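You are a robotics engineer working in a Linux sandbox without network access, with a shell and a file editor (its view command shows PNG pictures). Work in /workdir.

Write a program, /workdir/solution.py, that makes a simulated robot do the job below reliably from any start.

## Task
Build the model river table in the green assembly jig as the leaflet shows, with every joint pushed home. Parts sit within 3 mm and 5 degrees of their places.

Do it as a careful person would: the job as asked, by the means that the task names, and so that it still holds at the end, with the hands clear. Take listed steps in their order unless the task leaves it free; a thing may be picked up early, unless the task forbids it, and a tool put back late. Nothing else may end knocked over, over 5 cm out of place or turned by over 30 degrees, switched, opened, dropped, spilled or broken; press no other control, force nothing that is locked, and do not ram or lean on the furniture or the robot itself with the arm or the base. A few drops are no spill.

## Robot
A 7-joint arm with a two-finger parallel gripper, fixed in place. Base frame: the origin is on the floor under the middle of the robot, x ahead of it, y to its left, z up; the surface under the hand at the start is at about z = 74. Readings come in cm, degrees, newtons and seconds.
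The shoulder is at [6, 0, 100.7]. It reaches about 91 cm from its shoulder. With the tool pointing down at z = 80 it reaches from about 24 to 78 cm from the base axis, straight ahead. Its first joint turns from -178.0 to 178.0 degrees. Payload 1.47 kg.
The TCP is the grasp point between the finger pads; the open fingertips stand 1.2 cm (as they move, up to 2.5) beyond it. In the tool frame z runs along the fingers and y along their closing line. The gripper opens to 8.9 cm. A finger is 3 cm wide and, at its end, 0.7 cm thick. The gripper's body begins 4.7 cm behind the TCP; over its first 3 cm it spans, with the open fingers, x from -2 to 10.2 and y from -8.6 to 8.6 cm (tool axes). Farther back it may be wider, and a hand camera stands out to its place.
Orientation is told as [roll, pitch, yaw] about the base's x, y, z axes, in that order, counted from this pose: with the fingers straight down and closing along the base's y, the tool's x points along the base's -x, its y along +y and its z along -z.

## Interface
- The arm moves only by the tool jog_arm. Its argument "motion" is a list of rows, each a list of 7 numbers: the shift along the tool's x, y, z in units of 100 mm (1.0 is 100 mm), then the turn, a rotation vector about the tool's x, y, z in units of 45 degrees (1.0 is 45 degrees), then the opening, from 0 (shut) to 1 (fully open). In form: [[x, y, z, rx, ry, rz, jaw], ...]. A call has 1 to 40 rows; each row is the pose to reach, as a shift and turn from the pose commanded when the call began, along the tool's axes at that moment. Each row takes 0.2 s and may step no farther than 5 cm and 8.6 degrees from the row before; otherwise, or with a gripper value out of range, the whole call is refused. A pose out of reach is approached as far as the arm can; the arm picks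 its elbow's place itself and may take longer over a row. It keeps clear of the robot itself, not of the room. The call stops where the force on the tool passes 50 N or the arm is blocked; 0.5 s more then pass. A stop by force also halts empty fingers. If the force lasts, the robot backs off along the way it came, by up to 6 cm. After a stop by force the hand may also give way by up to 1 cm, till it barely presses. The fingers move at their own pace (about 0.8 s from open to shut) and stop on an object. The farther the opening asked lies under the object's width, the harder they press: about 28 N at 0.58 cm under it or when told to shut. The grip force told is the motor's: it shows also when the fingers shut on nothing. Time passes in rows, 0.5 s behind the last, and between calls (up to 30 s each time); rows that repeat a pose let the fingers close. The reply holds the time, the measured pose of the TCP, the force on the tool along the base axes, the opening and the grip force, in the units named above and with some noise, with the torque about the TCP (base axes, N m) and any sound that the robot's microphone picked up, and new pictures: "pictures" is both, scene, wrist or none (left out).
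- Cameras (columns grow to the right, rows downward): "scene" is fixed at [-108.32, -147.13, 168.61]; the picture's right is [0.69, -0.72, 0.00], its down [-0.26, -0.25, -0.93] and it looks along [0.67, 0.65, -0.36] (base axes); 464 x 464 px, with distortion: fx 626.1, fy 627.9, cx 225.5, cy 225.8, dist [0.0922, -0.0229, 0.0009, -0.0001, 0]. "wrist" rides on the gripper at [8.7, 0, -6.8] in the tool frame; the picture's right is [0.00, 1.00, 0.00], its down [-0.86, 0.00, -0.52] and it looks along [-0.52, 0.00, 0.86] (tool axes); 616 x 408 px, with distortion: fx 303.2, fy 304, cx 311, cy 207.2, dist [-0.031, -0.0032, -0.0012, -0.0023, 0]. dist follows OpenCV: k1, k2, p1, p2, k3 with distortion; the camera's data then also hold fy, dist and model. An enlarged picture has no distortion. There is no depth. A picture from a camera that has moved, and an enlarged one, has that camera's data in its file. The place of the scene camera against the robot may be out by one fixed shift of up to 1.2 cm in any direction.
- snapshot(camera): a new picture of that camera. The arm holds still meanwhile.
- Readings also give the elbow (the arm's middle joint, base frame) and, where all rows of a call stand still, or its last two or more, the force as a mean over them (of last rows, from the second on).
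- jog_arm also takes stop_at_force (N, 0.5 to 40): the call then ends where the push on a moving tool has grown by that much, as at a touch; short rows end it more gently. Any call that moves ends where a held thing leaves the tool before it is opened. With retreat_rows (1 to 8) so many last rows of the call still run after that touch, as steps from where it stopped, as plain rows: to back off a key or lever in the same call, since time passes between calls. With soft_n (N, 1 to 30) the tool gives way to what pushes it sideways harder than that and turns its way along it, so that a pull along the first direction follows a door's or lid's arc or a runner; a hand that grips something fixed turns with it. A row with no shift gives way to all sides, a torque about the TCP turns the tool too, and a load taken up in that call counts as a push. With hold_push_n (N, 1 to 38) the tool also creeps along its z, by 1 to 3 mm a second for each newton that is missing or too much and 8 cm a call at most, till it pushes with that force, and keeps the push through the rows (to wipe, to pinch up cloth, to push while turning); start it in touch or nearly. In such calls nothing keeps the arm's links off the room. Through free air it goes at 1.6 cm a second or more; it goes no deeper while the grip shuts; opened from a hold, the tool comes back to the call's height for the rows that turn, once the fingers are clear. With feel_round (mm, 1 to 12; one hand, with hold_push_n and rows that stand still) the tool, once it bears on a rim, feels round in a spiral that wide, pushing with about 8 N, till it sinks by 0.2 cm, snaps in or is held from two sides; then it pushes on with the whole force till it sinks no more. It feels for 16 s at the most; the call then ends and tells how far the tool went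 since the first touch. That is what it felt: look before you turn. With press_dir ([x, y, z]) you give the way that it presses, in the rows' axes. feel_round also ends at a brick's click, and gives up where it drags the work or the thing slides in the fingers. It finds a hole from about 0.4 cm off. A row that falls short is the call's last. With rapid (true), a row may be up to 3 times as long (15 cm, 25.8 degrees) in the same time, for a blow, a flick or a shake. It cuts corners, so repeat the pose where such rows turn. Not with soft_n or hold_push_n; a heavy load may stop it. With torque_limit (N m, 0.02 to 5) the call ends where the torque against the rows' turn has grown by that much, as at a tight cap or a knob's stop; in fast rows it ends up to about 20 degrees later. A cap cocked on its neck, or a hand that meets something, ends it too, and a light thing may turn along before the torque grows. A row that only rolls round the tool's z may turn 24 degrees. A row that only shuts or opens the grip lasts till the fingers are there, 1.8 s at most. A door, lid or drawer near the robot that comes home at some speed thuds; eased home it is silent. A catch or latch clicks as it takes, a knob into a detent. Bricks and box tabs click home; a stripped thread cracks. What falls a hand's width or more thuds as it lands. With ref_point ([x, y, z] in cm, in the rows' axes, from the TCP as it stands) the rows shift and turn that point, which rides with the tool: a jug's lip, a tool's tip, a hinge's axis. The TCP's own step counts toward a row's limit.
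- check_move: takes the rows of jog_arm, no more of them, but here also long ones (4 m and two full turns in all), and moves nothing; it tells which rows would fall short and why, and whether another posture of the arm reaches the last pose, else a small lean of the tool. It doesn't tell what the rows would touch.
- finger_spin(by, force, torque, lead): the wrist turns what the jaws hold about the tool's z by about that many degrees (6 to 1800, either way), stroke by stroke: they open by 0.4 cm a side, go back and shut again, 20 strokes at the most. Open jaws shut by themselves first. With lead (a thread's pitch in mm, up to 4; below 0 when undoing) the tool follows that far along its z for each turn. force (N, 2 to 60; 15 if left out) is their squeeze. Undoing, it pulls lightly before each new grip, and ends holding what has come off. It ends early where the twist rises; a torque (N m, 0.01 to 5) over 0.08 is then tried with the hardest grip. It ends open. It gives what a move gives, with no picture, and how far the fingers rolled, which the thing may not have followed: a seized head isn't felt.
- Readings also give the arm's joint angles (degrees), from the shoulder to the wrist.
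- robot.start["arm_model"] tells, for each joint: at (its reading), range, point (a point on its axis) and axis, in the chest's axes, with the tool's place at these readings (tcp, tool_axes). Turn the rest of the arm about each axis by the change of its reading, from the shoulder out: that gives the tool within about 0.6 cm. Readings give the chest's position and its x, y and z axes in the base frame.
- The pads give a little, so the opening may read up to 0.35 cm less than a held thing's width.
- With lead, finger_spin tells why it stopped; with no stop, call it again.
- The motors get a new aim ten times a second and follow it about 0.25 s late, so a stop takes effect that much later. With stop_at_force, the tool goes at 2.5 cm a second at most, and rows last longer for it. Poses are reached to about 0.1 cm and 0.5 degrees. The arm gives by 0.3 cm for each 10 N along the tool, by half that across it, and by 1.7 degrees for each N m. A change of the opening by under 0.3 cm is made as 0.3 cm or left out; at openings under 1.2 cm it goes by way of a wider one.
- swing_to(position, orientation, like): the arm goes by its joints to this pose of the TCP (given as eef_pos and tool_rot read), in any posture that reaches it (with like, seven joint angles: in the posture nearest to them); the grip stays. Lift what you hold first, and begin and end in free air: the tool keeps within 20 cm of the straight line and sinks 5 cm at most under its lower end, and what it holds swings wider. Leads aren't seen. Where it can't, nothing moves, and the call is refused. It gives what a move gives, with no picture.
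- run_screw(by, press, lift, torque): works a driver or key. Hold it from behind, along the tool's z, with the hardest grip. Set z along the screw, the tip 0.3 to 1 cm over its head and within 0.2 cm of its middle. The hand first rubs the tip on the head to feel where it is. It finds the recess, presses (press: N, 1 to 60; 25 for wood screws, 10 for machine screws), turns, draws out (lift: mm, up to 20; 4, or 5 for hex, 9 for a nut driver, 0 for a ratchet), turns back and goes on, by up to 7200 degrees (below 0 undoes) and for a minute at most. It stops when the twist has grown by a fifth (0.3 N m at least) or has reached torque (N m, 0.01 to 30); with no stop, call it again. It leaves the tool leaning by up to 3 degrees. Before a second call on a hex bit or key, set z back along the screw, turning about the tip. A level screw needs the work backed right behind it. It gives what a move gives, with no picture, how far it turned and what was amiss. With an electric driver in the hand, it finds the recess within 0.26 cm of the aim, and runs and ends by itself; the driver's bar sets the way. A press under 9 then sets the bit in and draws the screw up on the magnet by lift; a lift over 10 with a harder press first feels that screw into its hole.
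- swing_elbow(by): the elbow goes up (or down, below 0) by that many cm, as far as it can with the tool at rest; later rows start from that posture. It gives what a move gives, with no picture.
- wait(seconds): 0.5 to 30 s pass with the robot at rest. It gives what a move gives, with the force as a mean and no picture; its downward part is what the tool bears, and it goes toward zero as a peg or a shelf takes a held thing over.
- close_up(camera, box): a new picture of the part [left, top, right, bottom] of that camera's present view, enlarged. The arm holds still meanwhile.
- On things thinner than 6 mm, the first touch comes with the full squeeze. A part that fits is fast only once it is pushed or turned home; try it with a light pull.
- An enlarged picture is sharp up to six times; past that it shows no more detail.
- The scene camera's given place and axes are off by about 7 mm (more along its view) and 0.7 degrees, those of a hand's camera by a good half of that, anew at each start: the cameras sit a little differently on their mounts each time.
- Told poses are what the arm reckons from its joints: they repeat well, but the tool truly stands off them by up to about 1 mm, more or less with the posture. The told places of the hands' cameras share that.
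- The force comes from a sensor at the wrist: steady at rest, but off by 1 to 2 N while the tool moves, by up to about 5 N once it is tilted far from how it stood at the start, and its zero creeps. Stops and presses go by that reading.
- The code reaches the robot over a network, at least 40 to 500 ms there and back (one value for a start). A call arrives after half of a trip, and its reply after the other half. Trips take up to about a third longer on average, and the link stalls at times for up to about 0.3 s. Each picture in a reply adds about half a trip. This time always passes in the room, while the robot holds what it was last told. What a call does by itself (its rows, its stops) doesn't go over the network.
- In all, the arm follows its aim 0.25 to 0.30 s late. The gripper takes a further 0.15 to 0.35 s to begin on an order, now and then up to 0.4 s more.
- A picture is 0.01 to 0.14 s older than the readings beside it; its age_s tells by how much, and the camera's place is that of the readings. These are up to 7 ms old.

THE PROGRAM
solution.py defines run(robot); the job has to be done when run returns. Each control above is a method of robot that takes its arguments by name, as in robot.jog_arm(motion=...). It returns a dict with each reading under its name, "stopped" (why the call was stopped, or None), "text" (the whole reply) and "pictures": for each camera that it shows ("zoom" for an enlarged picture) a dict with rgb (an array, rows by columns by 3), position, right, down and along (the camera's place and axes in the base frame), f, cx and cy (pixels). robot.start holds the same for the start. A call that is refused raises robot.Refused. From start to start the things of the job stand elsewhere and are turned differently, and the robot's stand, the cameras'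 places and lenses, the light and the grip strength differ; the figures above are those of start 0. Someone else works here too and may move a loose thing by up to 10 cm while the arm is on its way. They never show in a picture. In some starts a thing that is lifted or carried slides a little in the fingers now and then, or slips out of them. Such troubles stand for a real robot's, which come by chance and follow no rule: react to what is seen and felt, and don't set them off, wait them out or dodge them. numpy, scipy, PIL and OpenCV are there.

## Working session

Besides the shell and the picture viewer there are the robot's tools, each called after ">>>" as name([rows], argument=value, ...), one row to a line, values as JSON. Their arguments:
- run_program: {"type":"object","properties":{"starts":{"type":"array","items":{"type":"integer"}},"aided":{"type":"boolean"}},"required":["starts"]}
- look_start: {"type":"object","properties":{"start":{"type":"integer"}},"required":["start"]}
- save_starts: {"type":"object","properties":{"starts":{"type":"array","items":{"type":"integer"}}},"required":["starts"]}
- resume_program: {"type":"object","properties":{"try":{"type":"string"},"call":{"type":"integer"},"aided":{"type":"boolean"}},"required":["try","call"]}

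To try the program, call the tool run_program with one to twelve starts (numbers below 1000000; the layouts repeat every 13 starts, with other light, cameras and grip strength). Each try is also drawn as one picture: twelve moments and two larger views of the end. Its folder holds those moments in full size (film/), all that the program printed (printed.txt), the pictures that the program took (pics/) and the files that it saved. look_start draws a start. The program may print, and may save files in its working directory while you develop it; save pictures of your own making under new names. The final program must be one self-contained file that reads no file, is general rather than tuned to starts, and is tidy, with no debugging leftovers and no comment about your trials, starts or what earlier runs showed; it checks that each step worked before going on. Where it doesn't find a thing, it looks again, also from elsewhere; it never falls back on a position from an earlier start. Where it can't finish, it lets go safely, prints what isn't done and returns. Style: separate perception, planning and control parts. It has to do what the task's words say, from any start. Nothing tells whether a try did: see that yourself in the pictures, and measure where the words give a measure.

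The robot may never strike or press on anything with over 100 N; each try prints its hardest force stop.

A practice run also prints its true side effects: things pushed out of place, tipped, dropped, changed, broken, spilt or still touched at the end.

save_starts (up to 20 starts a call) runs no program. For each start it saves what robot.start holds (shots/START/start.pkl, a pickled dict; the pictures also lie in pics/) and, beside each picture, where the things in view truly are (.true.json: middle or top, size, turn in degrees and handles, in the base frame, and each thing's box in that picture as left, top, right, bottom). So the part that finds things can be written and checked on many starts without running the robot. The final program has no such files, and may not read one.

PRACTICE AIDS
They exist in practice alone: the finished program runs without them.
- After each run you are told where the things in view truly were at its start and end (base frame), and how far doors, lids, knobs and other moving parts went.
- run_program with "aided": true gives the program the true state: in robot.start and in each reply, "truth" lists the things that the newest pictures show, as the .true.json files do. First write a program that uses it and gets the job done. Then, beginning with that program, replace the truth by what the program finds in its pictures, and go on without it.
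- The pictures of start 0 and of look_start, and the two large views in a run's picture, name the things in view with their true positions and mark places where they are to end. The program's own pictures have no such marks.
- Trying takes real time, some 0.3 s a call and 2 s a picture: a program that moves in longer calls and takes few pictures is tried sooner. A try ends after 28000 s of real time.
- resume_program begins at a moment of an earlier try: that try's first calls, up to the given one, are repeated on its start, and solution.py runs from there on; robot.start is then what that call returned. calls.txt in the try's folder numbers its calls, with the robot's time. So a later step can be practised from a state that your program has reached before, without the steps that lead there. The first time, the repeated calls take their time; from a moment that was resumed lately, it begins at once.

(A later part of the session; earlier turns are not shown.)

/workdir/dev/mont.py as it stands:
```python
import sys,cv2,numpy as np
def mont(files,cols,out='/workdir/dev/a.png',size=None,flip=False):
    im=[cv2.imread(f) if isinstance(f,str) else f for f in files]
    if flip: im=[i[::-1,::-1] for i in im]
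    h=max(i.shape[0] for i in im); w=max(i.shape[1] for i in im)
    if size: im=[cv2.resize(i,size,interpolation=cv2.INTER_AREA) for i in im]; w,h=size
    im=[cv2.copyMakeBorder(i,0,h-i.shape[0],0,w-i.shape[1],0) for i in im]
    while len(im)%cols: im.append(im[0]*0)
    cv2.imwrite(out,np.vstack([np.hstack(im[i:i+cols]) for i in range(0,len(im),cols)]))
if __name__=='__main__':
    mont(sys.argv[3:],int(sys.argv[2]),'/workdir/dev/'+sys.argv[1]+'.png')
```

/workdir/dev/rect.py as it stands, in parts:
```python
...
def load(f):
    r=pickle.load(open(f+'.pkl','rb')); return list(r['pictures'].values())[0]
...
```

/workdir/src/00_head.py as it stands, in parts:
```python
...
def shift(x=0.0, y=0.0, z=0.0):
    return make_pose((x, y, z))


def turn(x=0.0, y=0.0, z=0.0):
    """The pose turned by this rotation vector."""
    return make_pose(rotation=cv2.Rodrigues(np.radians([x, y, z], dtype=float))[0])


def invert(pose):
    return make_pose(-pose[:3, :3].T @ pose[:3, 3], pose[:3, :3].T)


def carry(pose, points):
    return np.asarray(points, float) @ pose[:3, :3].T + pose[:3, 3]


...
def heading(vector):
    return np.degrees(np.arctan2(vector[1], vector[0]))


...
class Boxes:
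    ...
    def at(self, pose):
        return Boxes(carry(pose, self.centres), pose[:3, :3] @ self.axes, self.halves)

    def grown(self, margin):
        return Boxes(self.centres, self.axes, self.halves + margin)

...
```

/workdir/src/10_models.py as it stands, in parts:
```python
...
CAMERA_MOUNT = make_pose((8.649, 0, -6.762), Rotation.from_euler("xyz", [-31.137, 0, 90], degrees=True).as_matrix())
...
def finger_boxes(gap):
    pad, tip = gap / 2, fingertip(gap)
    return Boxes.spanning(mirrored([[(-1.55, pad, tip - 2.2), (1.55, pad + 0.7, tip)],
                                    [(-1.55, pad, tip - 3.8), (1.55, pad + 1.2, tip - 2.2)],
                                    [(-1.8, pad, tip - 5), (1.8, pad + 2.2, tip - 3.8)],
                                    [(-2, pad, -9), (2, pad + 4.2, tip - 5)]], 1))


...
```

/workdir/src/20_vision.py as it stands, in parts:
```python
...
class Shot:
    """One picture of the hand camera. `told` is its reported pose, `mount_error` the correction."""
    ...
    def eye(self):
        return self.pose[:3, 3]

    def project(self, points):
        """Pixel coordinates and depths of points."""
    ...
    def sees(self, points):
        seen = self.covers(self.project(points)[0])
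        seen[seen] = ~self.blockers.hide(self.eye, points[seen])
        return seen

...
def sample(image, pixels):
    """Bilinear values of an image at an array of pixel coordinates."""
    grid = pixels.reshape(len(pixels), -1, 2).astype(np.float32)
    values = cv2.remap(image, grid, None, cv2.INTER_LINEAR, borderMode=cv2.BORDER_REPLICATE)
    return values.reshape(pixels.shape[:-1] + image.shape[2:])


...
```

>>> run_program(starts=[0,1,2,3,4,5,6,7,8,9,10,11], aided=true)

```text
start 0: the program ran to its end; ended at 33 s after 19 calls; force stops 0; side effects: none; picture: runs/010_start0/film.png
truly, at the start (base frame, cm): table foot middle [35.2, -17.3, 75.3], turned 93.0 degrees; table leg middle [56.9, -20.1, 80.5], turned -76.0 degrees; tusk wedge middle [59.3, -30.1, 77.4], turned -76.0 degrees; top bearer middle [41.6, -30.7, 75.6], turned -89.0 degrees; walnut top half middle [47.2, 23.0, 74.8], turned 1.0 degrees; table foot middle [42.7, -24.8, 75.3], turned -90.0 degrees; table leg middle [58.1, -24.9, 80.5], turned -76.0 degrees; tusk wedge middle [60.4, -34.3, 77.4], turned -76.0 degrees; top bearer middle [34.9, -43.1, 75.6], turned -18.0 degrees; walnut top half middle [58.8, 43.8, 74.8], turned 1.0 degrees; foot rail middle [40.1, -0.2, 75.0], turned -87.0 degrees; slotted stretcher middle [34.3, 2.1, 75.1], turned -90.0 degrees; resin river middle [45.3, 33.2, 74.8], turned 2.0 degrees; slotted block middle [58.6, -27.3, 75.0], turned -76.0 degrees; wax tin middle [41.8, -63.8, 74.9], turned -100.0 degrees; river paperweight middle [54.8, -62.8, 74.9], turned -15.0 degrees
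truly, at the end (base frame, cm): table foot middle [35.2, -17.3, 75.3], turned 93.0 degrees; table leg middle [56.9, -20.1, 80.5], turned -76.0 degrees; tusk wedge middle [59.3, -30.1, 77.4], turned -76.0 degrees; top bearer middle [41.6, -30.7, 75.6], turned -89.0 degrees; walnut top half middle [47.2, 23.0, 74.8], turned 1.0 degrees; table foot middle [42.7, -24.8, 75.3], turned -90.0 degrees; table leg middle [58.1, -24.9, 80.5], turned -76.0 degrees; tusk wedge middle [60.4, -34.3, 77.4], turned -76.0 degrees; top bearer middle [34.9, -43.1, 75.6], turned -18.0 degrees; walnut top half middle [58.8, 43.8, 74.8], turned 1.0 degrees; foot rail middle [40.1, -0.2, 75.0], turned -87.0 degrees; slotted stretcher middle [34.3, 2.1, 75.1], turned -90.0 degrees; resin river middle [45.3, 33.2, 74.8], turned 2.0 degrees
[ 25.71369063  51.7685745  115.22988364] [63.5, 24.5, -2.2, 54.3, 16.1, 104.6, -100.9] 32.7

start 1: the program ran to its end; ended at 33 s after 19 calls; force stops 0; side effects: none; picture: runs/010_start1/film.png
truly, at the start (base frame, cm): table foot middle [36.6, -21.2, 75.3], turned 90.0 degrees; table leg middle [60.1, -23.5, 80.5], turned -109.0 degrees; tusk wedge middle [56.8, -33.3, 77.4], turned -109.0 degrees; top bearer middle [46.5, -25.2, 75.6], turned -7.0 degrees; walnut top half middle [48.9, 20.1, 74.8], turned -2.0 degrees; table foot middle [33.4, -34.2, 75.3], turned 25.0 degrees; table leg middle [58.5, -28.2, 80.5], turned -109.0 degrees; tusk wedge middle [55.4, -37.4, 77.4], turned -109.0 degrees; top bearer middle [36.0, -50.2, 75.6], turned 85.0 degrees; walnut top half middle [48.7, 39.6, 74.8], turned -2.0 degrees; foot rail middle [39.4, 0.9, 75.0], turned -81.0 degrees; slotted stretcher middle [30.1,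 1.0, 75.1], turned -100.0 degrees; resin river middle [49.7, 30.3, 74.8], turned 1.0 degrees; slotted block middle [57.7, -30.6, 75.0], turned -109.0 degrees
truly, at the end (base frame, cm): table foot middle [36.6, -21.2, 75.3], turned 90.0 degrees; table leg middle [60.1, -23.5, 80.5], turned -109.0 degrees; tusk wedge middle [56.8, -33.3, 77.4], turned -109.0 degrees; top bearer middle [46.5, -25.2, 75.6], turned -7.0 degrees; walnut top half middle [48.9, 20.1, 74.8], turned -2.0 degrees; table foot middle [33.4, -34.2, 75.3], turned 25.0 degrees; table leg middle [58.5, -28.2, 80.5], turned -109.0 degrees; tusk wedge middle [55.4, -37.4, 77.4], turned -109.0 degrees; top bearer middle [36.0, -50.2, 75.6], turned 85.0 degrees; walnut top half middle [48.7, 39.6, 74.8], turned -2.0 degrees; foot rail middle [39.4, 0.9, 75.0], turned -81.0 degrees; slotted stretcher middle [30.1, 1.0, 75.1], turned -100.0 degrees; resin river middle [49.7, 30.3, 74.8], turned 1.0 degrees
[ 25.71369063  51.7685745  115.22988364] [63.6, 24.2, -2.2, 54.9, 15.8, 104.3, -100.8] 33.0

start 2: the program ran to its end; ended at 33 s after 19 calls; force stops 0; side effects: none; picture: runs/010_start2/film.png
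truly, at the start (base frame, cm): table foot middle [62.1, 23.6, 75.3], turned -55.0 degrees; table leg middle [67.2, 17.9, 80.5], turned -46.0 degrees; tusk wedge middle [74.3, 10.5, 77.4], turned -46.0 degrees; top bearer middle [71.6, 1.2, 75.6], turned -139.0 degrees; walnut top half middle [29.6, 47.8, 74.8], turned 49.0 degrees; table foot middle [56.2, 13.5, 75.3], turned -117.0 degrees; table leg middle [70.7, 14.3, 80.5], turned -46.0 degrees; tusk wedge middle [77.4, 7.4, 77.4], turned -46.0 degrees; top bearer middle [60.7, -2.1, 75.6], turned 20.0 degrees; walnut top half middle [19.2, 67.7, 74.8], turned 51.0 degrees; foot rail middle [40.2, 30.8, 75.0], turned 130.0 degrees; slotted stretcher middle [34.5, 21.5, 75.1], turned -43.0 degrees; resin river middle [26.2, 60.4, 74.8], turned 45.0 degrees; slotted block middle [72.4, 12.5, 75.0], turned -46.0 degrees
truly, at the end (base frame, cm): table foot middle [62.1, 23.6, 75.3], turned -55.0 degrees; table leg middle [67.2, 17.9, 80.5], turned -46.0 degrees; tusk wedge middle [74.3, 10.5, 77.4], turned -46.0 degrees; top bearer middle [71.6, 1.2, 75.6], turned -139.0 degrees; walnut top half middle [29.6, 47.8, 74.8], turned 49.0 degrees; table foot middle [56.2, 13.5, 75.3], turned -117.0 degrees; table leg middle [70.7, 14.3, 80.5], turned -46.0 degrees; tusk wedge middle [77.4, 7.4, 77.4], turned -46.0 degrees; top bearer middle [60.7, -2.1, 75.6], turned 20.0 degrees; walnut top half middle [19.2, 67.7, 74.8], turned 51.0 degrees; foot rail middle [40.2, 30.8, 75.0], turned 130.0 degrees; slotted stretcher middle [34.5, 21.5, 75.1], turned -43.0 degrees; resin river middle [26.2, 60.4, 74.8], turned 45.0 degrees
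[-15.78063132  50.93347625 115.22988364] [103.4, 24.2, 4.3, 54.9, 13.4, 104.0, -99.5] 32.5

start 3: the program ran to its end; ended at 24 s after 19 calls; force stops 0; side effects: none; picture: runs/010_start3/film.png
truly, at the start (base frame, cm): table foot middle [59.3, 19.5, 75.3], turned -41.0 degrees; table leg middle [67.5, 18.6, 80.5], turned -42.0 degrees; tusk wedge middle [75.2, 11.7, 77.4], turned -42.0 degrees; top bearer middle [70.7, -1.4, 75.6], turned 32.0 degrees; walnut top half middle [33.5, 41.2, 74.8], turned -135.0 degrees; table foot middle [31.4, 17.8, 75.3], turned 83.0 degrees; table leg middle [71.2, 15.2, 80.5], turned -42.0 degrees; tusk wedge middle [78.5, 8.8, 77.4], turned -42.0 degrees; top bearer middle [85.3, 1.2, 75.6], turned 125.0 degrees; walnut top half middle [19.0, 60.7, 74.8], turned 46.0 degrees; foot rail middle [43.6, 20.0, 75.0], turned 135.0 degrees; slotted stretcher middle [47.0, 4.0, 75.1], turned 146.0 degrees; resin river middle [27.0, 52.4, 74.8], turned 49.0 degrees
truly, at the end (base frame, cm): table foot middle [59.3, 19.5, 75.3], turned -41.0 degrees; table leg middle [67.5, 18.6, 80.5], turned -42.0 degrees; tusk wedge middle [75.2, 11.7, 77.4], turned -42.0 degrees; top bearer middle [70.7, -1.4, 75.6], turned 32.0 degrees; walnut top half middle [33.5, 41.2, 74.8], turned -135.0 degrees; table foot middle [31.4, 17.8, 75.3], turned 83.0 degrees; table leg middle [71.2, 15.2, 80.5], turned -42.0 degrees; tusk wedge middle [78.5, 8.8, 77.4], turned -42.0 degrees; top bearer middle [85.3, 1.2, 75.6], turned 125.0 degrees; walnut top half middle [19.0, 60.7, 74.8], turned 46.0 degrees; foot rail middle [43.6, 20.0, 75.0], turned 135.0 degrees; slotted stretcher middle [47.0, 4.0, 75.1], turned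 146.0 degrees; resin river middle [27.0, 52.4, 74.8], turned 49.0 degrees
[-15.78063132  50.93347625 115.22988364] [104.1, 24.4, 3.3, 54.6, 13.8, 104.2, -99.8] 24.2

start 4: the program ran to its end; ended at 28 s after 19 calls; force stops 0; side effects: none; picture: runs/010_start4/film.png
truly, at the start (base frame, cm): table foot middle [56.3, 17.3, 75.3], turned -58.0 degrees; table leg middle [66.7, 26.0, 80.5], turned -43.0 degrees; tusk wedge middle [74.2, 19.0, 77.4], turned -43.0 degrees; top bearer middle [60.3, 40.5, 75.6], turned -126.0 degrees; walnut top half middle [30.3, 55.2, 74.8], turned 46.0 degrees; table foot middle [62.9, 10.7, 75.3], turned -17.0 degrees; table leg middle [70.3, 22.6, 80.5], turned -43.0 degrees; tusk wedge middle [77.4, 16.0, 77.4], turned -43.0 degrees; top bearer middle [82.7, 4.8, 75.6], turned -174.0 degrees; walnut top half middle [27.2, 81.4, 74.8], turned -128.0 degrees; foot rail middle [35.4, 28.0, 75.0], turned -47.0 degrees; slotted stretcher middle [31.9, 25.3, 75.1], turned -44.0 degrees; resin river middle [21.7, 60.3, 74.8], turned 43.0 degrees; leaflet middle [70.6, 55.3, 87.3], turned -41.0 degrees
truly, at the end (base frame, cm): table foot middle [56.3, 17.3, 75.3], turned -58.0 degrees; table leg middle [66.7, 26.0, 80.5], turned -43.0 degrees; tusk wedge middle [74.2, 19.0, 77.4], turned -43.0 degrees; top bearer middle [60.3, 40.5, 75.6], turned -126.0 degrees; walnut top half middle [30.3, 55.2, 74.8], turned 46.0 degrees; table foot middle [62.9, 10.7, 75.3], turned -17.0 degrees; table leg middle [70.3, 22.6, 80.5], turned -43.0 degrees; tusk wedge middle [77.4, 16.0, 77.4], turned -43.0 degrees; top bearer middle [82.7, 4.8, 75.6], turned -174.0 degrees; walnut top half middle [27.2,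 81.4, 74.8], turned -128.0 degrees; foot rail middle [35.4, 28.0, 75.0], turned -47.0 degrees; slotted stretcher middle [31.9, 25.3, 75.1], turned -44.0 degrees; resin river middle [21.7, 60.3, 74.8], turned 43.0 degrees
[-15.78063132  50.93347625 115.22988364] [103.3, 24.1, 4.7, 55.1, 13.2, 103.7, -99.6] 28.2

start 5: the program ran to its end; ended at 27 s after 19 calls; force stops 0; side effects: none; picture: runs/010_start5/film.png
truly, at the start (base frame, cm): table foot middle [53.7, 10.9, 75.3], turned -124.0 degrees; table leg middle [69.2, 27.2, 80.5], turned -46.0 degrees; tusk wedge middle [76.4, 19.8, 77.4], turned -46.0 degrees; top bearer middle [60.6, 14.1, 75.6], turned 44.0 degrees; walnut top half middle [29.1, 44.6, 74.8], turned 47.0 degrees; table foot middle [84.8, 34.9, 75.3], turned -123.0 degrees; table leg middle [72.7, 23.6, 80.5], turned -46.0 degrees; tusk wedge middle [79.4, 16.7, 77.4], turned -46.0 degrees; top bearer middle [62.9, -0.4, 75.6], turned -119.0 degrees; walnut top half middle [20.7, 70.8, 74.8], turned -141.0 degrees; foot rail middle [42.9, 28.6, 75.0], turned -42.0 degrees; slotted stretcher middle [34.5, 23.0, 75.1], turned 147.0 degrees; resin river middle [30.2, 63.7, 74.8], turned 43.0 degrees
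truly, at the end (base frame, cm): table foot middle [53.7, 10.9, 75.3], turned -124.0 degrees; table leg middle [69.2, 27.2, 80.5], turned -46.0 degrees; tusk wedge middle [76.4, 19.8, 77.4], turned -46.0 degrees; top bearer middle [60.6, 14.1, 75.6], turned 44.0 degrees; walnut top half middle [29.1, 44.6, 74.8], turned 47.0 degrees; table foot middle [84.8, 34.9, 75.3], turned -123.0 degrees; table leg middle [72.7, 23.6, 80.5], turned -46.0 degrees; tusk wedge middle [79.4, 16.7, 77.4], turned -46.0 degrees; top bearer middle [62.9, -0.4, 75.6], turned -119.0 degrees; walnut top half middle [20.7, 70.8, 74.8], turned -141.0 degrees; foot rail middle [42.9, 28.6, 75.0], turned -42.0 degrees; slotted stretcher middle [34.5, 23.0, 75.1], turned 147.0 degrees; resin river middle [30.2, 63.7, 74.8], turned 43.0 degrees
[-15.78063132  50.93347625 115.22988364] [103.5, 24.5, 4.4, 54.3, 13.2, 104.3, -99.5] 26.6

start 6: the program ran to its end; ended at 32 s after 19 calls; force stops 0; side effects: none; picture: runs/010_start6/film.png
truly, at the start (base frame, cm): table foot middle [44.8, 23.1, 75.3], turned -61.0 degrees; table leg middle [62.3, 29.4, 80.5], turned -36.0 degrees; tusk wedge middle [70.7, 23.4, 77.4], turned -36.0 degrees; top bearer middle [49.2, 5.6, 75.6], turned -35.0 degrees; walnut top half middle [18.2, 48.5, 74.8], turned 43.0 degrees; table foot middle [52.5, 21.7, 75.3], turned -41.0 degrees; table leg middle [66.4, 26.5, 80.5], turned -36.0 degrees; tusk wedge middle [74.2, 20.9, 77.4], turned -36.0 degrees; top bearer middle [56.9, 0.5, 75.6], turned 125.0 degrees; walnut top half middle [5.5, 66.6, 74.8], turned 43.0 degrees; foot rail middle [30.2, 32.6, 75.0], turned -38.0 degrees; slotted stretcher middle [29.4, 22.3, 75.1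], turned 143.0 degrees; resin river middle [10.2, 58.1, 74.8], turned 45.0 degrees
truly, at the end (base frame, cm): table foot middle [44.8, 23.1, 75.3], turned -61.0 degrees; table leg middle [62.3, 29.4, 80.5], turned -36.0 degrees; tusk wedge middle [70.7, 23.4, 77.4], turned -36.0 degrees; top bearer middle [49.2, 5.6, 75.6], turned -35.0 degrees; walnut top half middle [18.2, 48.5, 74.8], turned 43.0 degrees; table foot middle [52.5, 21.7, 75.3], turned -41.0 degrees; table leg middle [66.4, 26.5, 80.5], turned -36.0 degrees; tusk wedge middle [74.2, 20.9, 77.4], turned -36.0 degrees; top bearer middle [56.9, 0.5, 75.6], turned 125.0 degrees; walnut top half middle [5.5, 66.6, 74.8], turned 43.0 degrees; foot rail middle [30.2, 32.6, 75.0], turned -38.0 degrees; slotted stretcher middle [29.4, 22.3, 75.1], turned 143.0 degrees; resin river middle [10.2, 58.1, 74.8], turned 45.0 degrees
[-15.78063132  50.93347625 115.22988364] [103.6, 24.7, 4.5, 54.2, 13.1, 104.3, -99.5] 31.7

start 7: the program ran to its end; ended at 26 s after 19 calls; force stops 0; side effects: none; picture: runs/010_start7/film.png
truly, at the start (base frame, cm): table foot middle [47.2, -27.0, 75.3], turned -14.0 degrees; table leg middle [59.9, -28.5, 80.5], turned -90.0 degrees; tusk wedge middle [59.9, -38.8, 77.4], turned -90.0 degrees; top bearer middle [47.3, -53.8, 75.6], turned 86.0 degrees; walnut top half middle [46.9, 13.1, 74.8], turned 176.0 degrees; table foot middle [43.7, -38.8, 75.3], turned 94.0 degrees; table leg middle [59.9, -33.5, 80.5], turned -90.0 degrees; tusk wedge middle [59.9, -43.2, 77.4], turned -90.0 degrees; top bearer middle [42.2, -45.9, 75.6], turned -80.0 degrees; walnut top half middle [49.0, 33.6, 74.8], turned 5.0 degrees; foot rail middle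 [39.7, -9.0, 75.0], turned -89.0 degrees; slotted stretcher middle [30.3, -16.6, 75.1], turned 95.0 degrees; resin river middle [45.7, 23.1, 74.8], turned -6.0 degrees; slotted block middle [59.9, -36.0, 75.0], turned -90.0 degrees
truly, at the end (base frame, cm): table foot middle [47.2, -27.0, 75.3], turned -14.0 degrees; table leg middle [59.9, -28.5, 80.5], turned -90.0 degrees; tusk wedge middle [59.9, -38.8, 77.4], turned -90.0 degrees; top bearer middle [47.3, -53.8, 75.6], turned 86.0 degrees; walnut top half middle [46.9, 13.1, 74.8], turned 176.0 degrees; table foot middle [43.7, -38.8, 75.3], turned 94.0 degrees; table leg middle [59.9, -33.5, 80.5], turned -90.0 degrees; tusk wedge middle [59.9, -43.2, 77.4], turned -90.0 degrees; top bearer middle [42.2, -45.9, 75.6], turned -80.0 degrees; walnut top half middle [49.0, 33.6, 74.8], turned 5.0 degrees; foot rail middle [39.7, -9.0, 75.0], turned -89.0 degrees; slotted stretcher middle [30.3, -16.6, 75.1], turned 95.0 degrees; resin river middle [45.7, 23.1, 74.8], turned -6.0 degrees
[ 25.71369063  51.7685745  115.22988364] [63.4, 24.2, -2.0, 54.7, 15.8, 104.3, -100.7] 25.7

start 8: the program ran to its end; ended at 31 s after 19 calls; force stops 0; side effects: none; picture: runs/010_start8/film.png
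truly, at the start (base frame, cm): table foot middle [68.3, 11.7, 75.3], turned -31.0 degrees; table leg middle [57.1, 39.5, 80.5], turned -47.0 degrees; tusk wedge middle [64.2, 32.0, 77.4], turned -47.0 degrees; top bearer middle [41.0, 13.2, 75.6], turned -47.0 degrees; walnut top half middle [13.0, 61.8, 74.8], turned 45.0 degrees; table foot middle [44.9, 33.4, 75.3], turned -15.0 degrees; table leg middle [60.5, 35.9, 80.5], turned -47.0 degrees; tusk wedge middle [67.2, 28.8, 77.4], turned -47.0 degrees; top bearer middle [57.6, 14.7, 75.6], turned 151.0 degrees; walnut top half middle [-1.0, 74.8, 74.8], turned 51.0 degrees; foot rail middle [24.1, 34.5, 75.0], turned 139.0 degrees; slotted stretcher middle [21.0, 29.3, 75.1], turned -44.0 degrees; resin river middle [7.4, 68.5, 74.8], turned 47.0 degrees
truly, at the end (base frame, cm): table foot middle [68.3, 11.7, 75.3], turned -31.0 degrees; table leg middle [57.1, 39.5, 80.5], turned -47.0 degrees; tusk wedge middle [64.2, 32.0, 77.4], turned -47.0 degrees; top bearer middle [41.0, 13.2, 75.6], turned -47.0 degrees; walnut top half middle [13.0, 61.8, 74.8], turned 45.0 degrees; table foot middle [44.9, 33.4, 75.3], turned -15.0 degrees; table leg middle [60.5, 35.9, 80.5], turned -47.0 degrees; tusk wedge middle [67.2, 28.8, 77.4], turned -47.0 degrees; top bearer middle [57.6, 14.7, 75.6], turned 151.0 degrees; walnut top half middle [-1.0, 74.8, 74.8], turned 51.0 degrees; foot rail middle [24.1, 34.5, 75.0], turned 139.0 degrees; slotted stretcher middle [21.0, 29.3, 75.1], turned -44.0 degrees; resin river middle [7.4, 68.5, 74.8], turned 47.0 degrees
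[-15.78063132  50.93347625 115.22988364] [103.5, 24.3, 4.3, 54.8, 13.5, 104.0, -99.6] 30.8

start 9: the program ran to its end; ended at 33 s after 19 calls; force stops 0; side effects: none; picture: runs/010_start9/film.png
truly, at the start (base frame, cm): table foot middle [48.3, -16.4, 75.3], turned 81.0 degrees; table leg middle [59.6, -23.2, 80.5], turned -90.0 degrees; tusk wedge middle [59.7, -33.5, 77.4], turned -90.0 degrees; top bearer middle [41.1, -23.5, 75.6], turned -96.0 degrees; walnut top half middle [48.3, 25.2, 74.8], turned 0.0 degrees; table foot middle [63.3, 1.5, 75.3], turned 35.0 degrees; table leg middle [59.7, -28.2, 80.5], turned -90.0 degrees; tusk wedge middle [59.7, -37.9, 77.4], turned -90.0 degrees; top bearer middle [32.4, -40.7, 75.6], turned 151.0 degrees; walnut top half middle [50.0, 46.9, 74.8], turned 0.0 degrees; foot rail middle [40.8, 6.8, 75.0], turned -97.0 degrees; slotted stretcher middle [33.5, 3.7, 75.1], turned -97.0 degrees; resin river middle [50.7, 34.2, 74.8], turned 5.0 degrees
truly, at the end (base frame, cm): table foot middle [48.3, -16.4, 75.3], turned 81.0 degrees; table leg middle [59.6, -23.2, 80.5], turned -90.0 degrees; tusk wedge middle [59.7, -33.5, 77.4], turned -90.0 degrees; top bearer middle [41.1, -23.5, 75.6], turned -96.0 degrees; walnut top half middle [48.3, 25.2, 74.8], turned 0.0 degrees; table foot middle [63.3, 1.5, 75.3], turned 35.0 degrees; table leg middle [59.7, -28.2, 80.5], turned -90.0 degrees; tusk wedge middle [59.7, -37.9, 77.4], turned -90.0 degrees; top bearer middle [32.4, -40.7, 75.6], turned 151.0 degrees; walnut top half middle [50.0, 46.9, 74.8], turned 0.0 degrees; foot rail middle [40.8, 6.8, 75.0], turned -97.0 degrees; slotted stretcher middle [33.5, 3.7, 75.1],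 turned -97.0 degrees; resin river middle [50.7, 34.2, 74.8], turned 5.0 degrees
[ 25.71369063  51.7685745  115.22988364] [63.2, 24.5, -1.7, 54.4, 15.9, 104.5, -100.8] 32.2

start 10: the program ran to its end; ended at 28 s after 19 calls; force stops 0; side effects: none; picture: runs/010_start10/film.png
truly, at the start (base frame, cm): table foot middle [51.4, 16.3, 75.3], turned 153.0 degrees; table leg middle [63.0, 17.6, 80.5], turned -45.0 degrees; tusk wedge middle [70.4, 10.4, 77.4], turned -45.0 degrees; top bearer middle [83.8, 3.5, 75.6], turned 120.0 degrees; walnut top half middle [28.5, 44.7, 74.8], turned 47.0 degrees; table foot middle [59.4, -3.3, 75.3], turned -27.0 degrees; table leg middle [66.6, 14.1, 80.5], turned -45.0 degrees; tusk wedge middle [73.5, 7.3, 77.4], turned -45.0 degrees; top bearer middle [86.4, 24.6, 75.6], turned 47.0 degrees; walnut top half middle [12.3, 65.4, 74.8], turned -133.0 degrees; foot rail middle [35.5, 26.3, 75.0], turned -45.0 degrees; slotted stretcher middle [37.3, 13.9, 75.1], turned -57.0 degrees; resin river middle [26.0, 59.4, 74.8], turned 38.0 degrees; slotted block middle [68.4, 12.3, 75.0], turned -45.0 degrees
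truly, at the end (base frame, cm): table foot middle [51.4, 16.3, 75.3], turned 153.0 degrees; table leg middle [63.0, 17.6, 80.5], turned -45.0 degrees; tusk wedge middle [70.4, 10.4, 77.4], turned -45.0 degrees; top bearer middle [83.8, 3.5, 75.6], turned 120.0 degrees; walnut top half middle [28.5, 44.7, 74.8], turned 47.0 degrees; table foot middle [59.4, -3.3, 75.3], turned -27.0 degrees; table leg middle [66.6, 14.1, 80.5], turned -45.0 degrees; tusk wedge middle [73.5, 7.3, 77.4], turned -45.0 degrees; top bearer middle [86.4, 24.6, 75.6], turned 47.0 degrees; walnut top half middle [12.3, 65.4, 74.8], turned -133.0 degrees; foot rail middle [35.5, 26.3, 75.0], turned -45.0 degrees; slotted stretcher middle [37.3, 13.9, 75.1], turned -57.0 degrees; resin river middle [26.0, 59.4, 74.8], turned 38.0 degrees
[-15.78063132  50.93347625 115.22988364] [103.9, 24.5, 3.8, 54.4, 13.5, 104.2, -99.7] 28.1

start 11: the program ran to its end; ended at 32 s after 19 calls; force stops 0; side effects: none; picture: runs/010_start11/film.png
truly, at the start (base frame, cm): table foot middle [36.2, -40.1, 75.3], turned 88.0 degrees; table leg middle [57.3, -19.8, 80.5], turned -90.0 degrees; tusk wedge middle [57.3, -30.1, 77.4], turned -90.0 degrees; top bearer middle [42.6, -23.8, 75.6], turned 124.0 degrees; walnut top half middle [48.3, 25.2, 74.8], turned 0.0 degrees; table foot middle [28.5, -23.2, 75.3], turned 173.0 degrees; table leg middle [57.3, -24.8, 80.5], turned -90.0 degrees; tusk wedge middle [57.3, -34.5, 77.4], turned -90.0 degrees; top bearer middle [49.4, -45.1, 75.6], turned -135.0 degrees; walnut top half middle [48.3, 43.2, 74.8], turned 0.0 degrees; foot rail middle [36.3, 3.0, 75.0], turned -67.0 degrees; slotted stretcher middle [27.1, 13.6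, 75.1], turned 96.0 degrees; resin river middle [48.3, 34.7, 74.8], turned 0.0 degrees; slotted block middle [57.3, -27.3, 75.0], turned -90.0 degrees; leaflet middle [76.7, 3.2, 87.3], turned -90.0 degrees
truly, at the end (base frame, cm): table foot middle [36.2, -40.1, 75.3], turned 88.0 degrees; table leg middle [57.3, -19.8, 80.5], turned -90.0 degrees; tusk wedge middle [57.3, -30.1, 77.4], turned -90.0 degrees; top bearer middle [42.6, -23.8, 75.6], turned 124.0 degrees; walnut top half middle [48.3, 25.2, 74.8], turned 0.0 degrees; table foot middle [28.5, -23.2, 75.3], turned 173.0 degrees; table leg middle [57.3, -24.8, 80.5], turned -90.0 degrees; tusk wedge middle [57.3, -34.5, 77.4], turned -90.0 degrees; top bearer middle [49.4, -45.1, 75.6], turned -135.0 degrees; walnut top half middle [48.3, 43.2, 74.8], turned 0.0 degrees; foot rail middle [36.3, 3.0, 75.0], turned -67.0 degrees; slotted stretcher middle [27.1, 13.6, 75.1], turned 96.0 degrees; resin river middle [48.3, 34.7, 74.8], turned 0.0 degrees
[ 25.71369063  51.7685745  115.22988364] [63.4, 24.2, -1.7, 54.7, 15.6, 104.4, -100.8] 31.5
```

```bash
cd /workdir; cat >> dev/lib.py <<'EOF'
def survey_shots(s,run='010',X=np.eye(4)):
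    d=pickle.load(open(f'/workdir/runs/{run}_start{s}/survey.pkl','rb'))
    out=[]
    for r in d['views']:
        sh=Shot(r['pictures']['wrist'],X); sh.blockers=finger_boxes(r['finger_gap']).grown(0.3).at(sh.told@invert(CAMERA_MOUNT)); out.append(sh)
    th={}
    for r in [d['start']]+d['views']:
        for t in r['truth']: th[(t['name'],tuple(t['centre']))]=t
    return out,list(th.values())
EOF
cat > dev/t5.py <<'EOF'
from lib import *
ims=[]
for s in range(12):
    shots,th=survey_shots(s)
    xs=np.arange(115,-25,-0.36); ys=np.arange(105,-85,-0.36)
    P=np.stack(np.broadcast_arrays(xs[:,None],ys[None],76.),-1)
    best=np.full(P.shape[:2],1e9); im=np.zeros(P.shape,np.uint8)
    for sh in shots:
        ok=sh.sees(P.reshape(-1,3)).reshape(P.shape[:2]); d=np.linalg.norm(P-sh.eye,axis=2)
        m=ok&(d<best); best[m]=d[m]; im[m]=sample(sh.rgb,sh.project(P)[0])[m]
    ims.append(im[...,::-1])
mont(ims,3)
EOF
python3 dev/t5.py
```

```text
(no output)
```

View /workdir/dev/a.png

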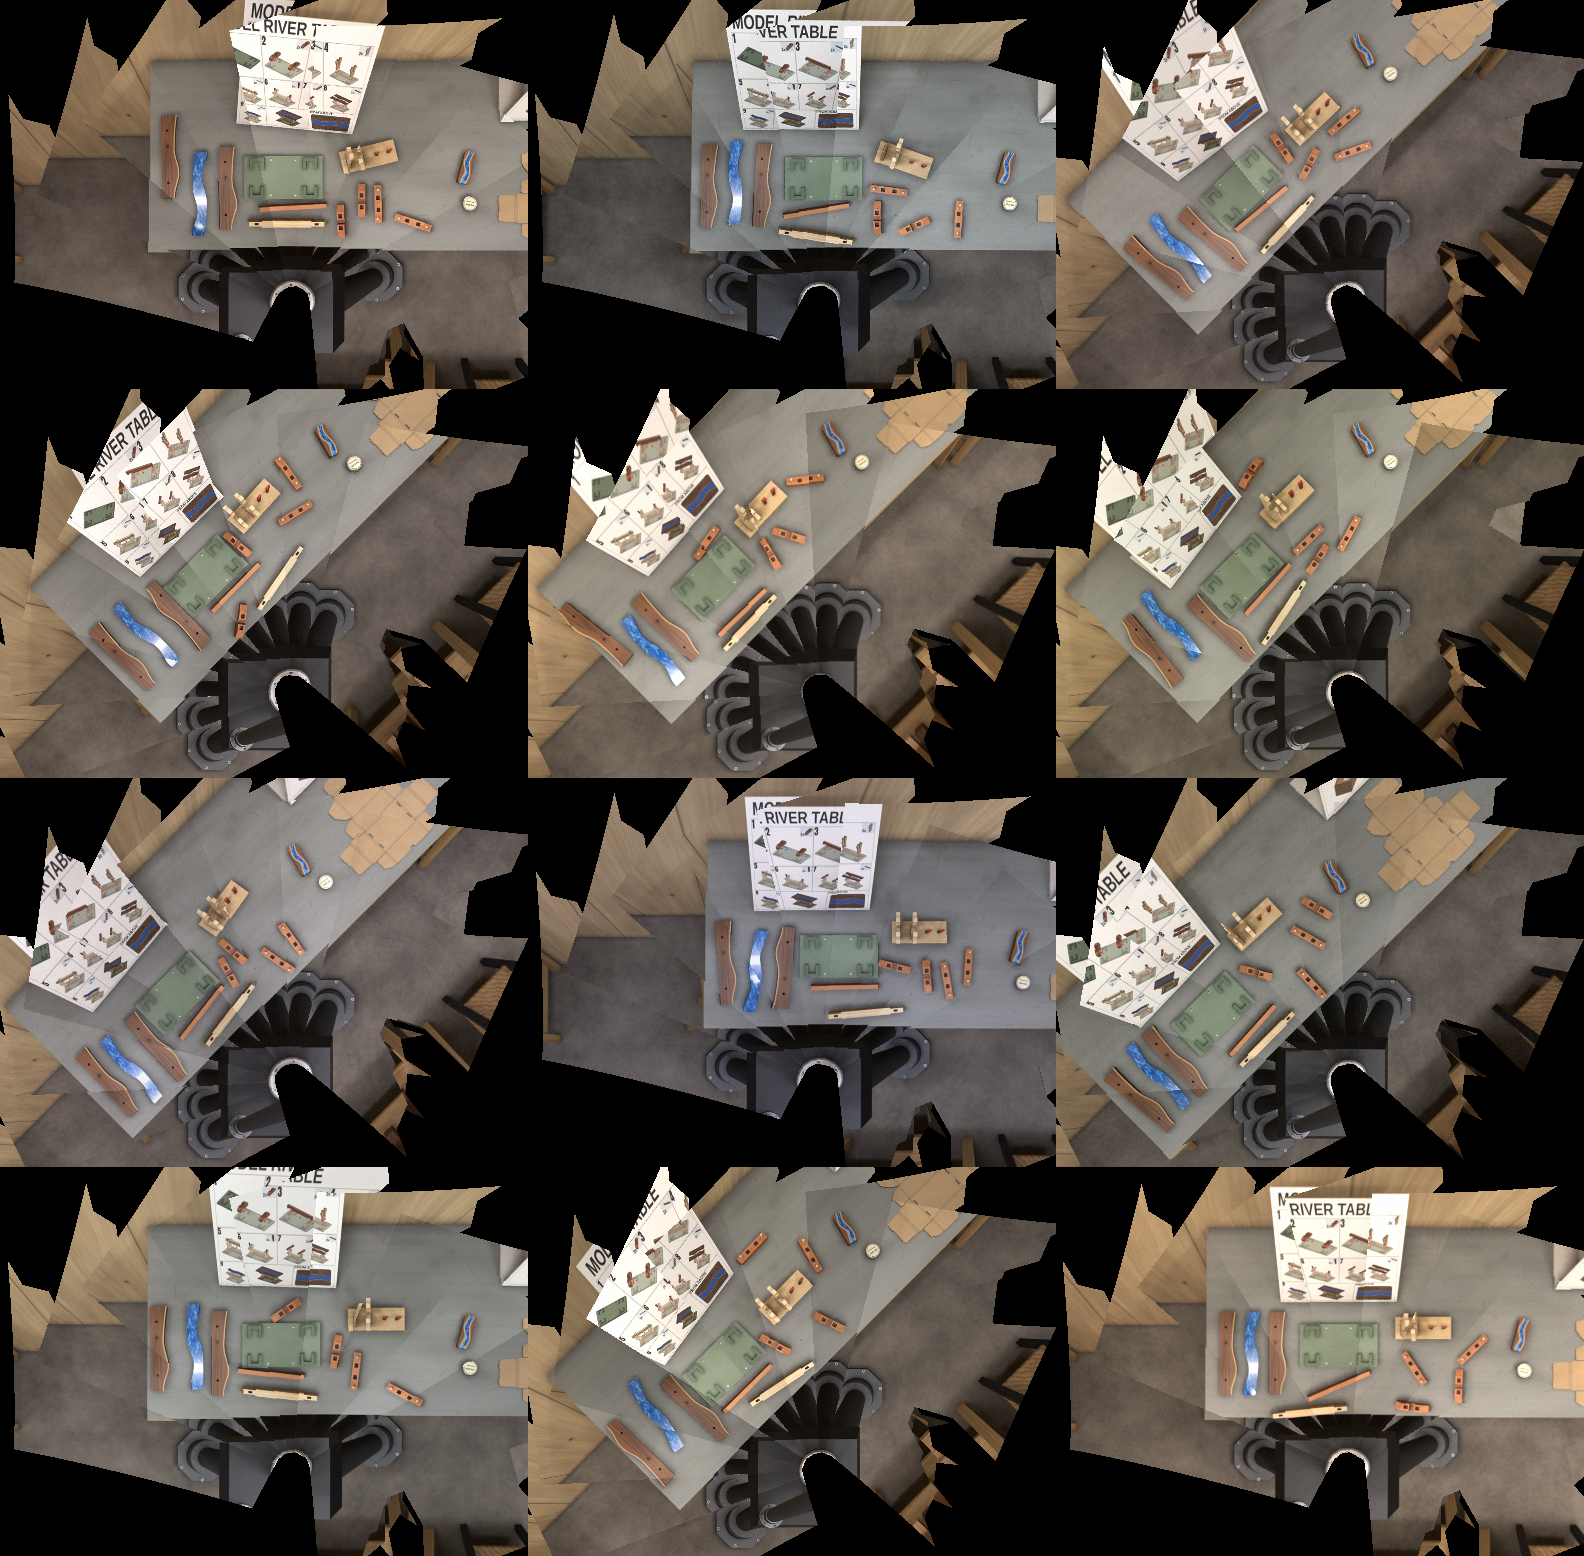

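```bash
cd /workdir; cat > dev/t6.py <<'EOF'
from lib import *
ims=[]
for s,p in ((3,(59.3,19.5,75)),(3,(40,47,75)),(4,(60.3,40.5,75)),(2,(40,31,75)),(7,(47,-23,75)),(6,(44.8,26,75))):
    shots,th=survey_shots(s)
    p=np.array(p,float)
    sh=min(shots,key=lambda sh:np.linalg.norm(sh.eye-p)+1000*(not sh.sees(p[None])[0]))
    u,v=sh.project(p)[0]
    ims.append(cv2.resize(cv2.getRectSubPix(sh.rgb,(130,100),(float(u),float(v))),None,fx=3.5,fy=3.5,interpolation=cv2.INTER_CUBIC)[...,::-1])
mont(ims,3)
EOF
python3 dev/t6.py
```

```text
(no output)
```

View /workdir/dev/a.png

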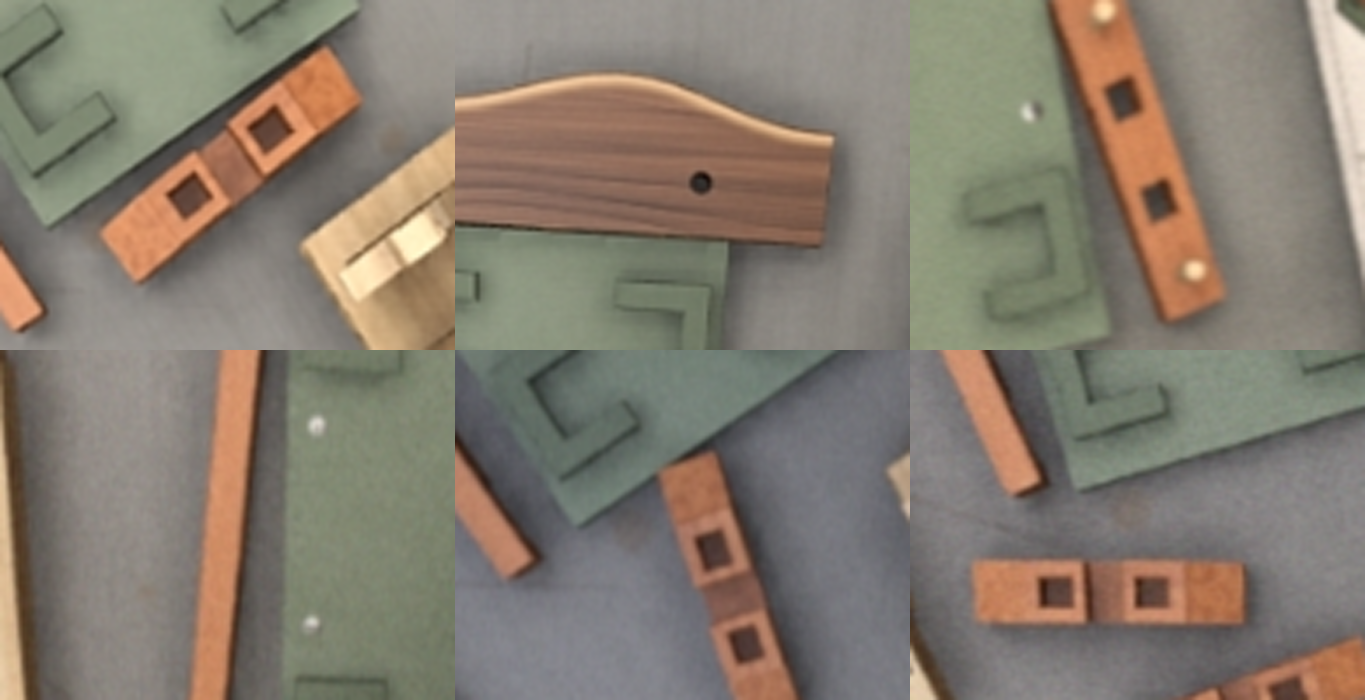

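```bash
cd /workdir; cat > dev/t7.py <<'EOF'
from lib import *
import collections
acc=collections.defaultdict(list)
for s in range(12):
    shots,th=survey_shots(s); tabs=[]
    for sh in shots:
        L=np.log(cv2.GaussianBlur(sh.rgb.astype(np.float32),(0,0),0.8)+4)
        F=np.dstack([L[...,0]-L[...,1],L[...,2]-L[...,1],L[...,1]])
        az=heading(sh.eye-[6,0,0]); 
        P=carry(shift(6,0,74)@turn(z=az),np.array([[x,y,0] for x in np.arange(35,75,1.) for y in np.arange(-12,12,1.)]))
        v=sample(F,sh.project(P)[0][:,None])[:,0]; 
        v=v[(np.abs(v[:,:2])<0.25).all(1)]; tab=np.median(v,0); tabs.append(tab)
        for t in th:
            if t['name'] in('leaflet',): continue
            c=np.array(t['centre']); 
            if np.linalg.norm((c-sh.eye)[:2])>28: continue
            T=shift(*c)@turn(z=t['yaw']); sz=np.array(t['size']); 
            g=np.random.uniform(-1,1,(60,3))*np.maximum(sz/2-0.6,0)*np.where(sz==sz[:2].max(),1,.6); g[:,2]=sz[2]/2 if t['name']!='top bearer' else 0
            if t['name'] in('tusk wedge','table leg'): g[:,2]-=1
            P=carry(T,g); P=P[sh.sees(P)]
            if len(P): acc[t['name']].append(sample(F,sh.project(P)[0][:,None])[:,0]-tab)
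        m=(F[...,0]-tab[0]<-0.08)&(F[...,1]-tab[1]<-0.08)
        if m.sum()>3000: acc['green'].append((F[m]-tab)[::30])
        acc['table'].append((v-tab)[::5])
    print(s,np.array(tabs)[:,0].round(2),np.array(tabs)[:,1].round(2),np.exp(np.array(tabs)[:,2]).round())
for k,v in acc.items():
    v=np.concatenate(v); print(f'{k:20s}',*[np.percentile(v[:,i],[3,20,50,80,97]).round(2) for i in range(3)])
EOF
python3 dev/t7.py
```

```text
0 [0.05 0.04 0.05 0.05 0.03 0.05 0.05 0.05 0.12] [-0.06 -0.06 -0.07 -0.07 -0.07 -0.07 -0.06 -0.07 -0.1 ] [136. 154. 130. 142. 153. 124. 126.  98.  86.]
1 [-0.02 -0.02 -0.02 -0.02 -0.03 -0.02 -0.01  0.04  0.05] [-0.   -0.   -0.01 -0.02 -0.02 -0.01 -0.01 -0.04 -0.04] [132. 156. 137. 140. 137. 129. 117.  81.  80.]
2 [0.1  0.04 0.04 0.04 0.03 0.04 0.04 0.11 0.11] [-0.07 -0.05 -0.04 -0.05 -0.06 -0.04 -0.04 -0.08 -0.08] [ 93. 138. 139. 147. 132. 148. 138.  85.  90.]
3 [0.09 0.03 0.03 0.02 0.03 0.03 0.03 0.1  0.1 ] [-0.07 -0.04 -0.04 -0.05 -0.05 -0.04 -0.04 -0.09 -0.09] [ 98. 147. 150. 143. 139. 135. 136.  96.  97.]
4 [0.11 0.04 0.04 0.04 0.03 0.04 0.04 0.11 0.12] [-0.11 -0.08 -0.07 -0.08 -0.09 -0.07 -0.07 -0.12 -0.12] [107. 143. 159. 142. 144. 151. 171.  99. 100.]
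5 [0.09 0.02 0.02 0.02 0.02 0.02 0.02 0.1  0.1 ] [-0.14 -0.1  -0.1  -0.11 -0.11 -0.09 -0.1  -0.16 -0.16] [ 89. 160. 142. 134. 138. 145. 153. 101.  95.]
6 [0.08 0.02 0.02 0.02 0.02 0.02 0.02 0.05 0.09] [-0.03 -0.   -0.   -0.01 -0.01 -0.01  0.01 -0.01 -0.05] [103. 156. 144. 133. 121. 125. 141.  96.  94.]
7 [-0.   -0.   -0.   -0.01 -0.01 -0.    0.    0.07  0.07] [0.04 0.05 0.04 0.02 0.03 0.04 0.04 0.01 0.01] [132. 130. 119. 127. 132. 123. 109.  83.  85.]
8 [ 0.07  0.01  0.01  0.01  0.01 -0.01  0.    0.01  0.08] [-0.07 -0.05 -0.05 -0.05 -0.05 -0.09 -0.05 -0.05 -0.08] [ 93. 129. 134. 138. 129. 140. 126. 114.  90.]
9 [-0.   -0.    0.    0.   -0.01 -0.   -0.    0.01  0.07] [-0.02 -0.02 -0.03 -0.04 -0.08 -0.04 -0.02 -0.03 -0.07] [112. 155. 134. 134. 135. 135. 135. 114.  99.]
10 [0.09 0.03 0.03 0.03 0.02 0.03 0.03 0.1  0.11] [-0.09 -0.06 -0.06 -0.07 -0.07 -0.06 -0.06 -0.11 -0.11] [ 96. 132. 146. 134. 158. 120. 152.  98.  91.]
11 [0.05 0.05 0.05 0.05 0.03 0.05 0.05 0.08 0.13] [-0.08 -0.08 -0.09 -0.09 -0.11 -0.09 -0.08 -0.1  -0.13] [160. 166. 147. 155. 157. 152. 137. 111.  92.]
top bearer           [0.11 0.3  0.36 0.39 0.47] [-0.39 -0.3  -0.26 -0.22 -0.04] [-1.16 -0.5  -0.1   0.01  0.26]
wax tin              [-0.05 -0.03  0.01  0.05  0.08] [-0.15 -0.11 -0.06 -0.01  0.05] [-0.19  0.34  0.45  0.52  0.7 ]
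table                [-0.1  -0.01  0.    0.01  0.13] [-0.12 -0.03  0.    0.01  0.07] [-0.53 -0.16  0.    0.1   0.47]
table foot           [0.31 0.36 0.39 0.44 0.57] [-0.48 -0.35 -0.28 -0.23 -0.14] [-1.2  -0.61 -0.2  -0.04  0.05]
river paperweight    [-0.58 -0.52 -0.35  0.17  0.32] [-0.27 -0.18  0.37  0.5   0.59] [-0.5  -0.4  -0.21  0.01  0.12]
table leg            [0.06 0.11 0.14 0.17 0.21] [-0.29 -0.24 -0.19 -0.17 -0.12] [-0.44 -0.06  0.21  0.37  0.48]
tusk wedge           [0.28 0.52 0.64 0.72 0.86] [-0.41 -0.3  -0.23 -0.2  -0.14] [-1.11 -0.68 -0.53 -0.37 -0.02]
slotted block        [0.12 0.15 0.16 0.2  0.65] [-0.33 -0.27 -0.24 -0.22 -0.18] [-0.77 -0.23  0.04  0.22  0.35]
foot rail            [0.33 0.34 0.36 0.37 0.39] [-0.32 -0.29 -0.27 -0.25 -0.23] [-0.22 -0.01  0.06  0.11  0.17]
green                [-0.12 -0.11 -0.1  -0.09 -0.08] [-0.15 -0.13 -0.12 -0.1  -0.09] [-0.32 -0.09  0.04  0.11  0.25]
slotted stretcher    [0.03 0.06 0.1  0.13 0.22] [-0.33 -0.18 -0.16 -0.14 -0.12] [-0.67  0.36  0.43  0.48  0.52]
walnut top half      [0.16 0.23 0.26 0.3  0.34] [-0.26 -0.22 -0.16 -0.11 -0.07] [-0.57 -0.36 -0.22 -0.08  0.19]
resin river          [-0.7  -0.52 -0.41 -0.19 -0.02] [0.03 0.29 0.42 0.51 0.59] [-0.42 -0.18  0.06  0.33  0.67]
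```

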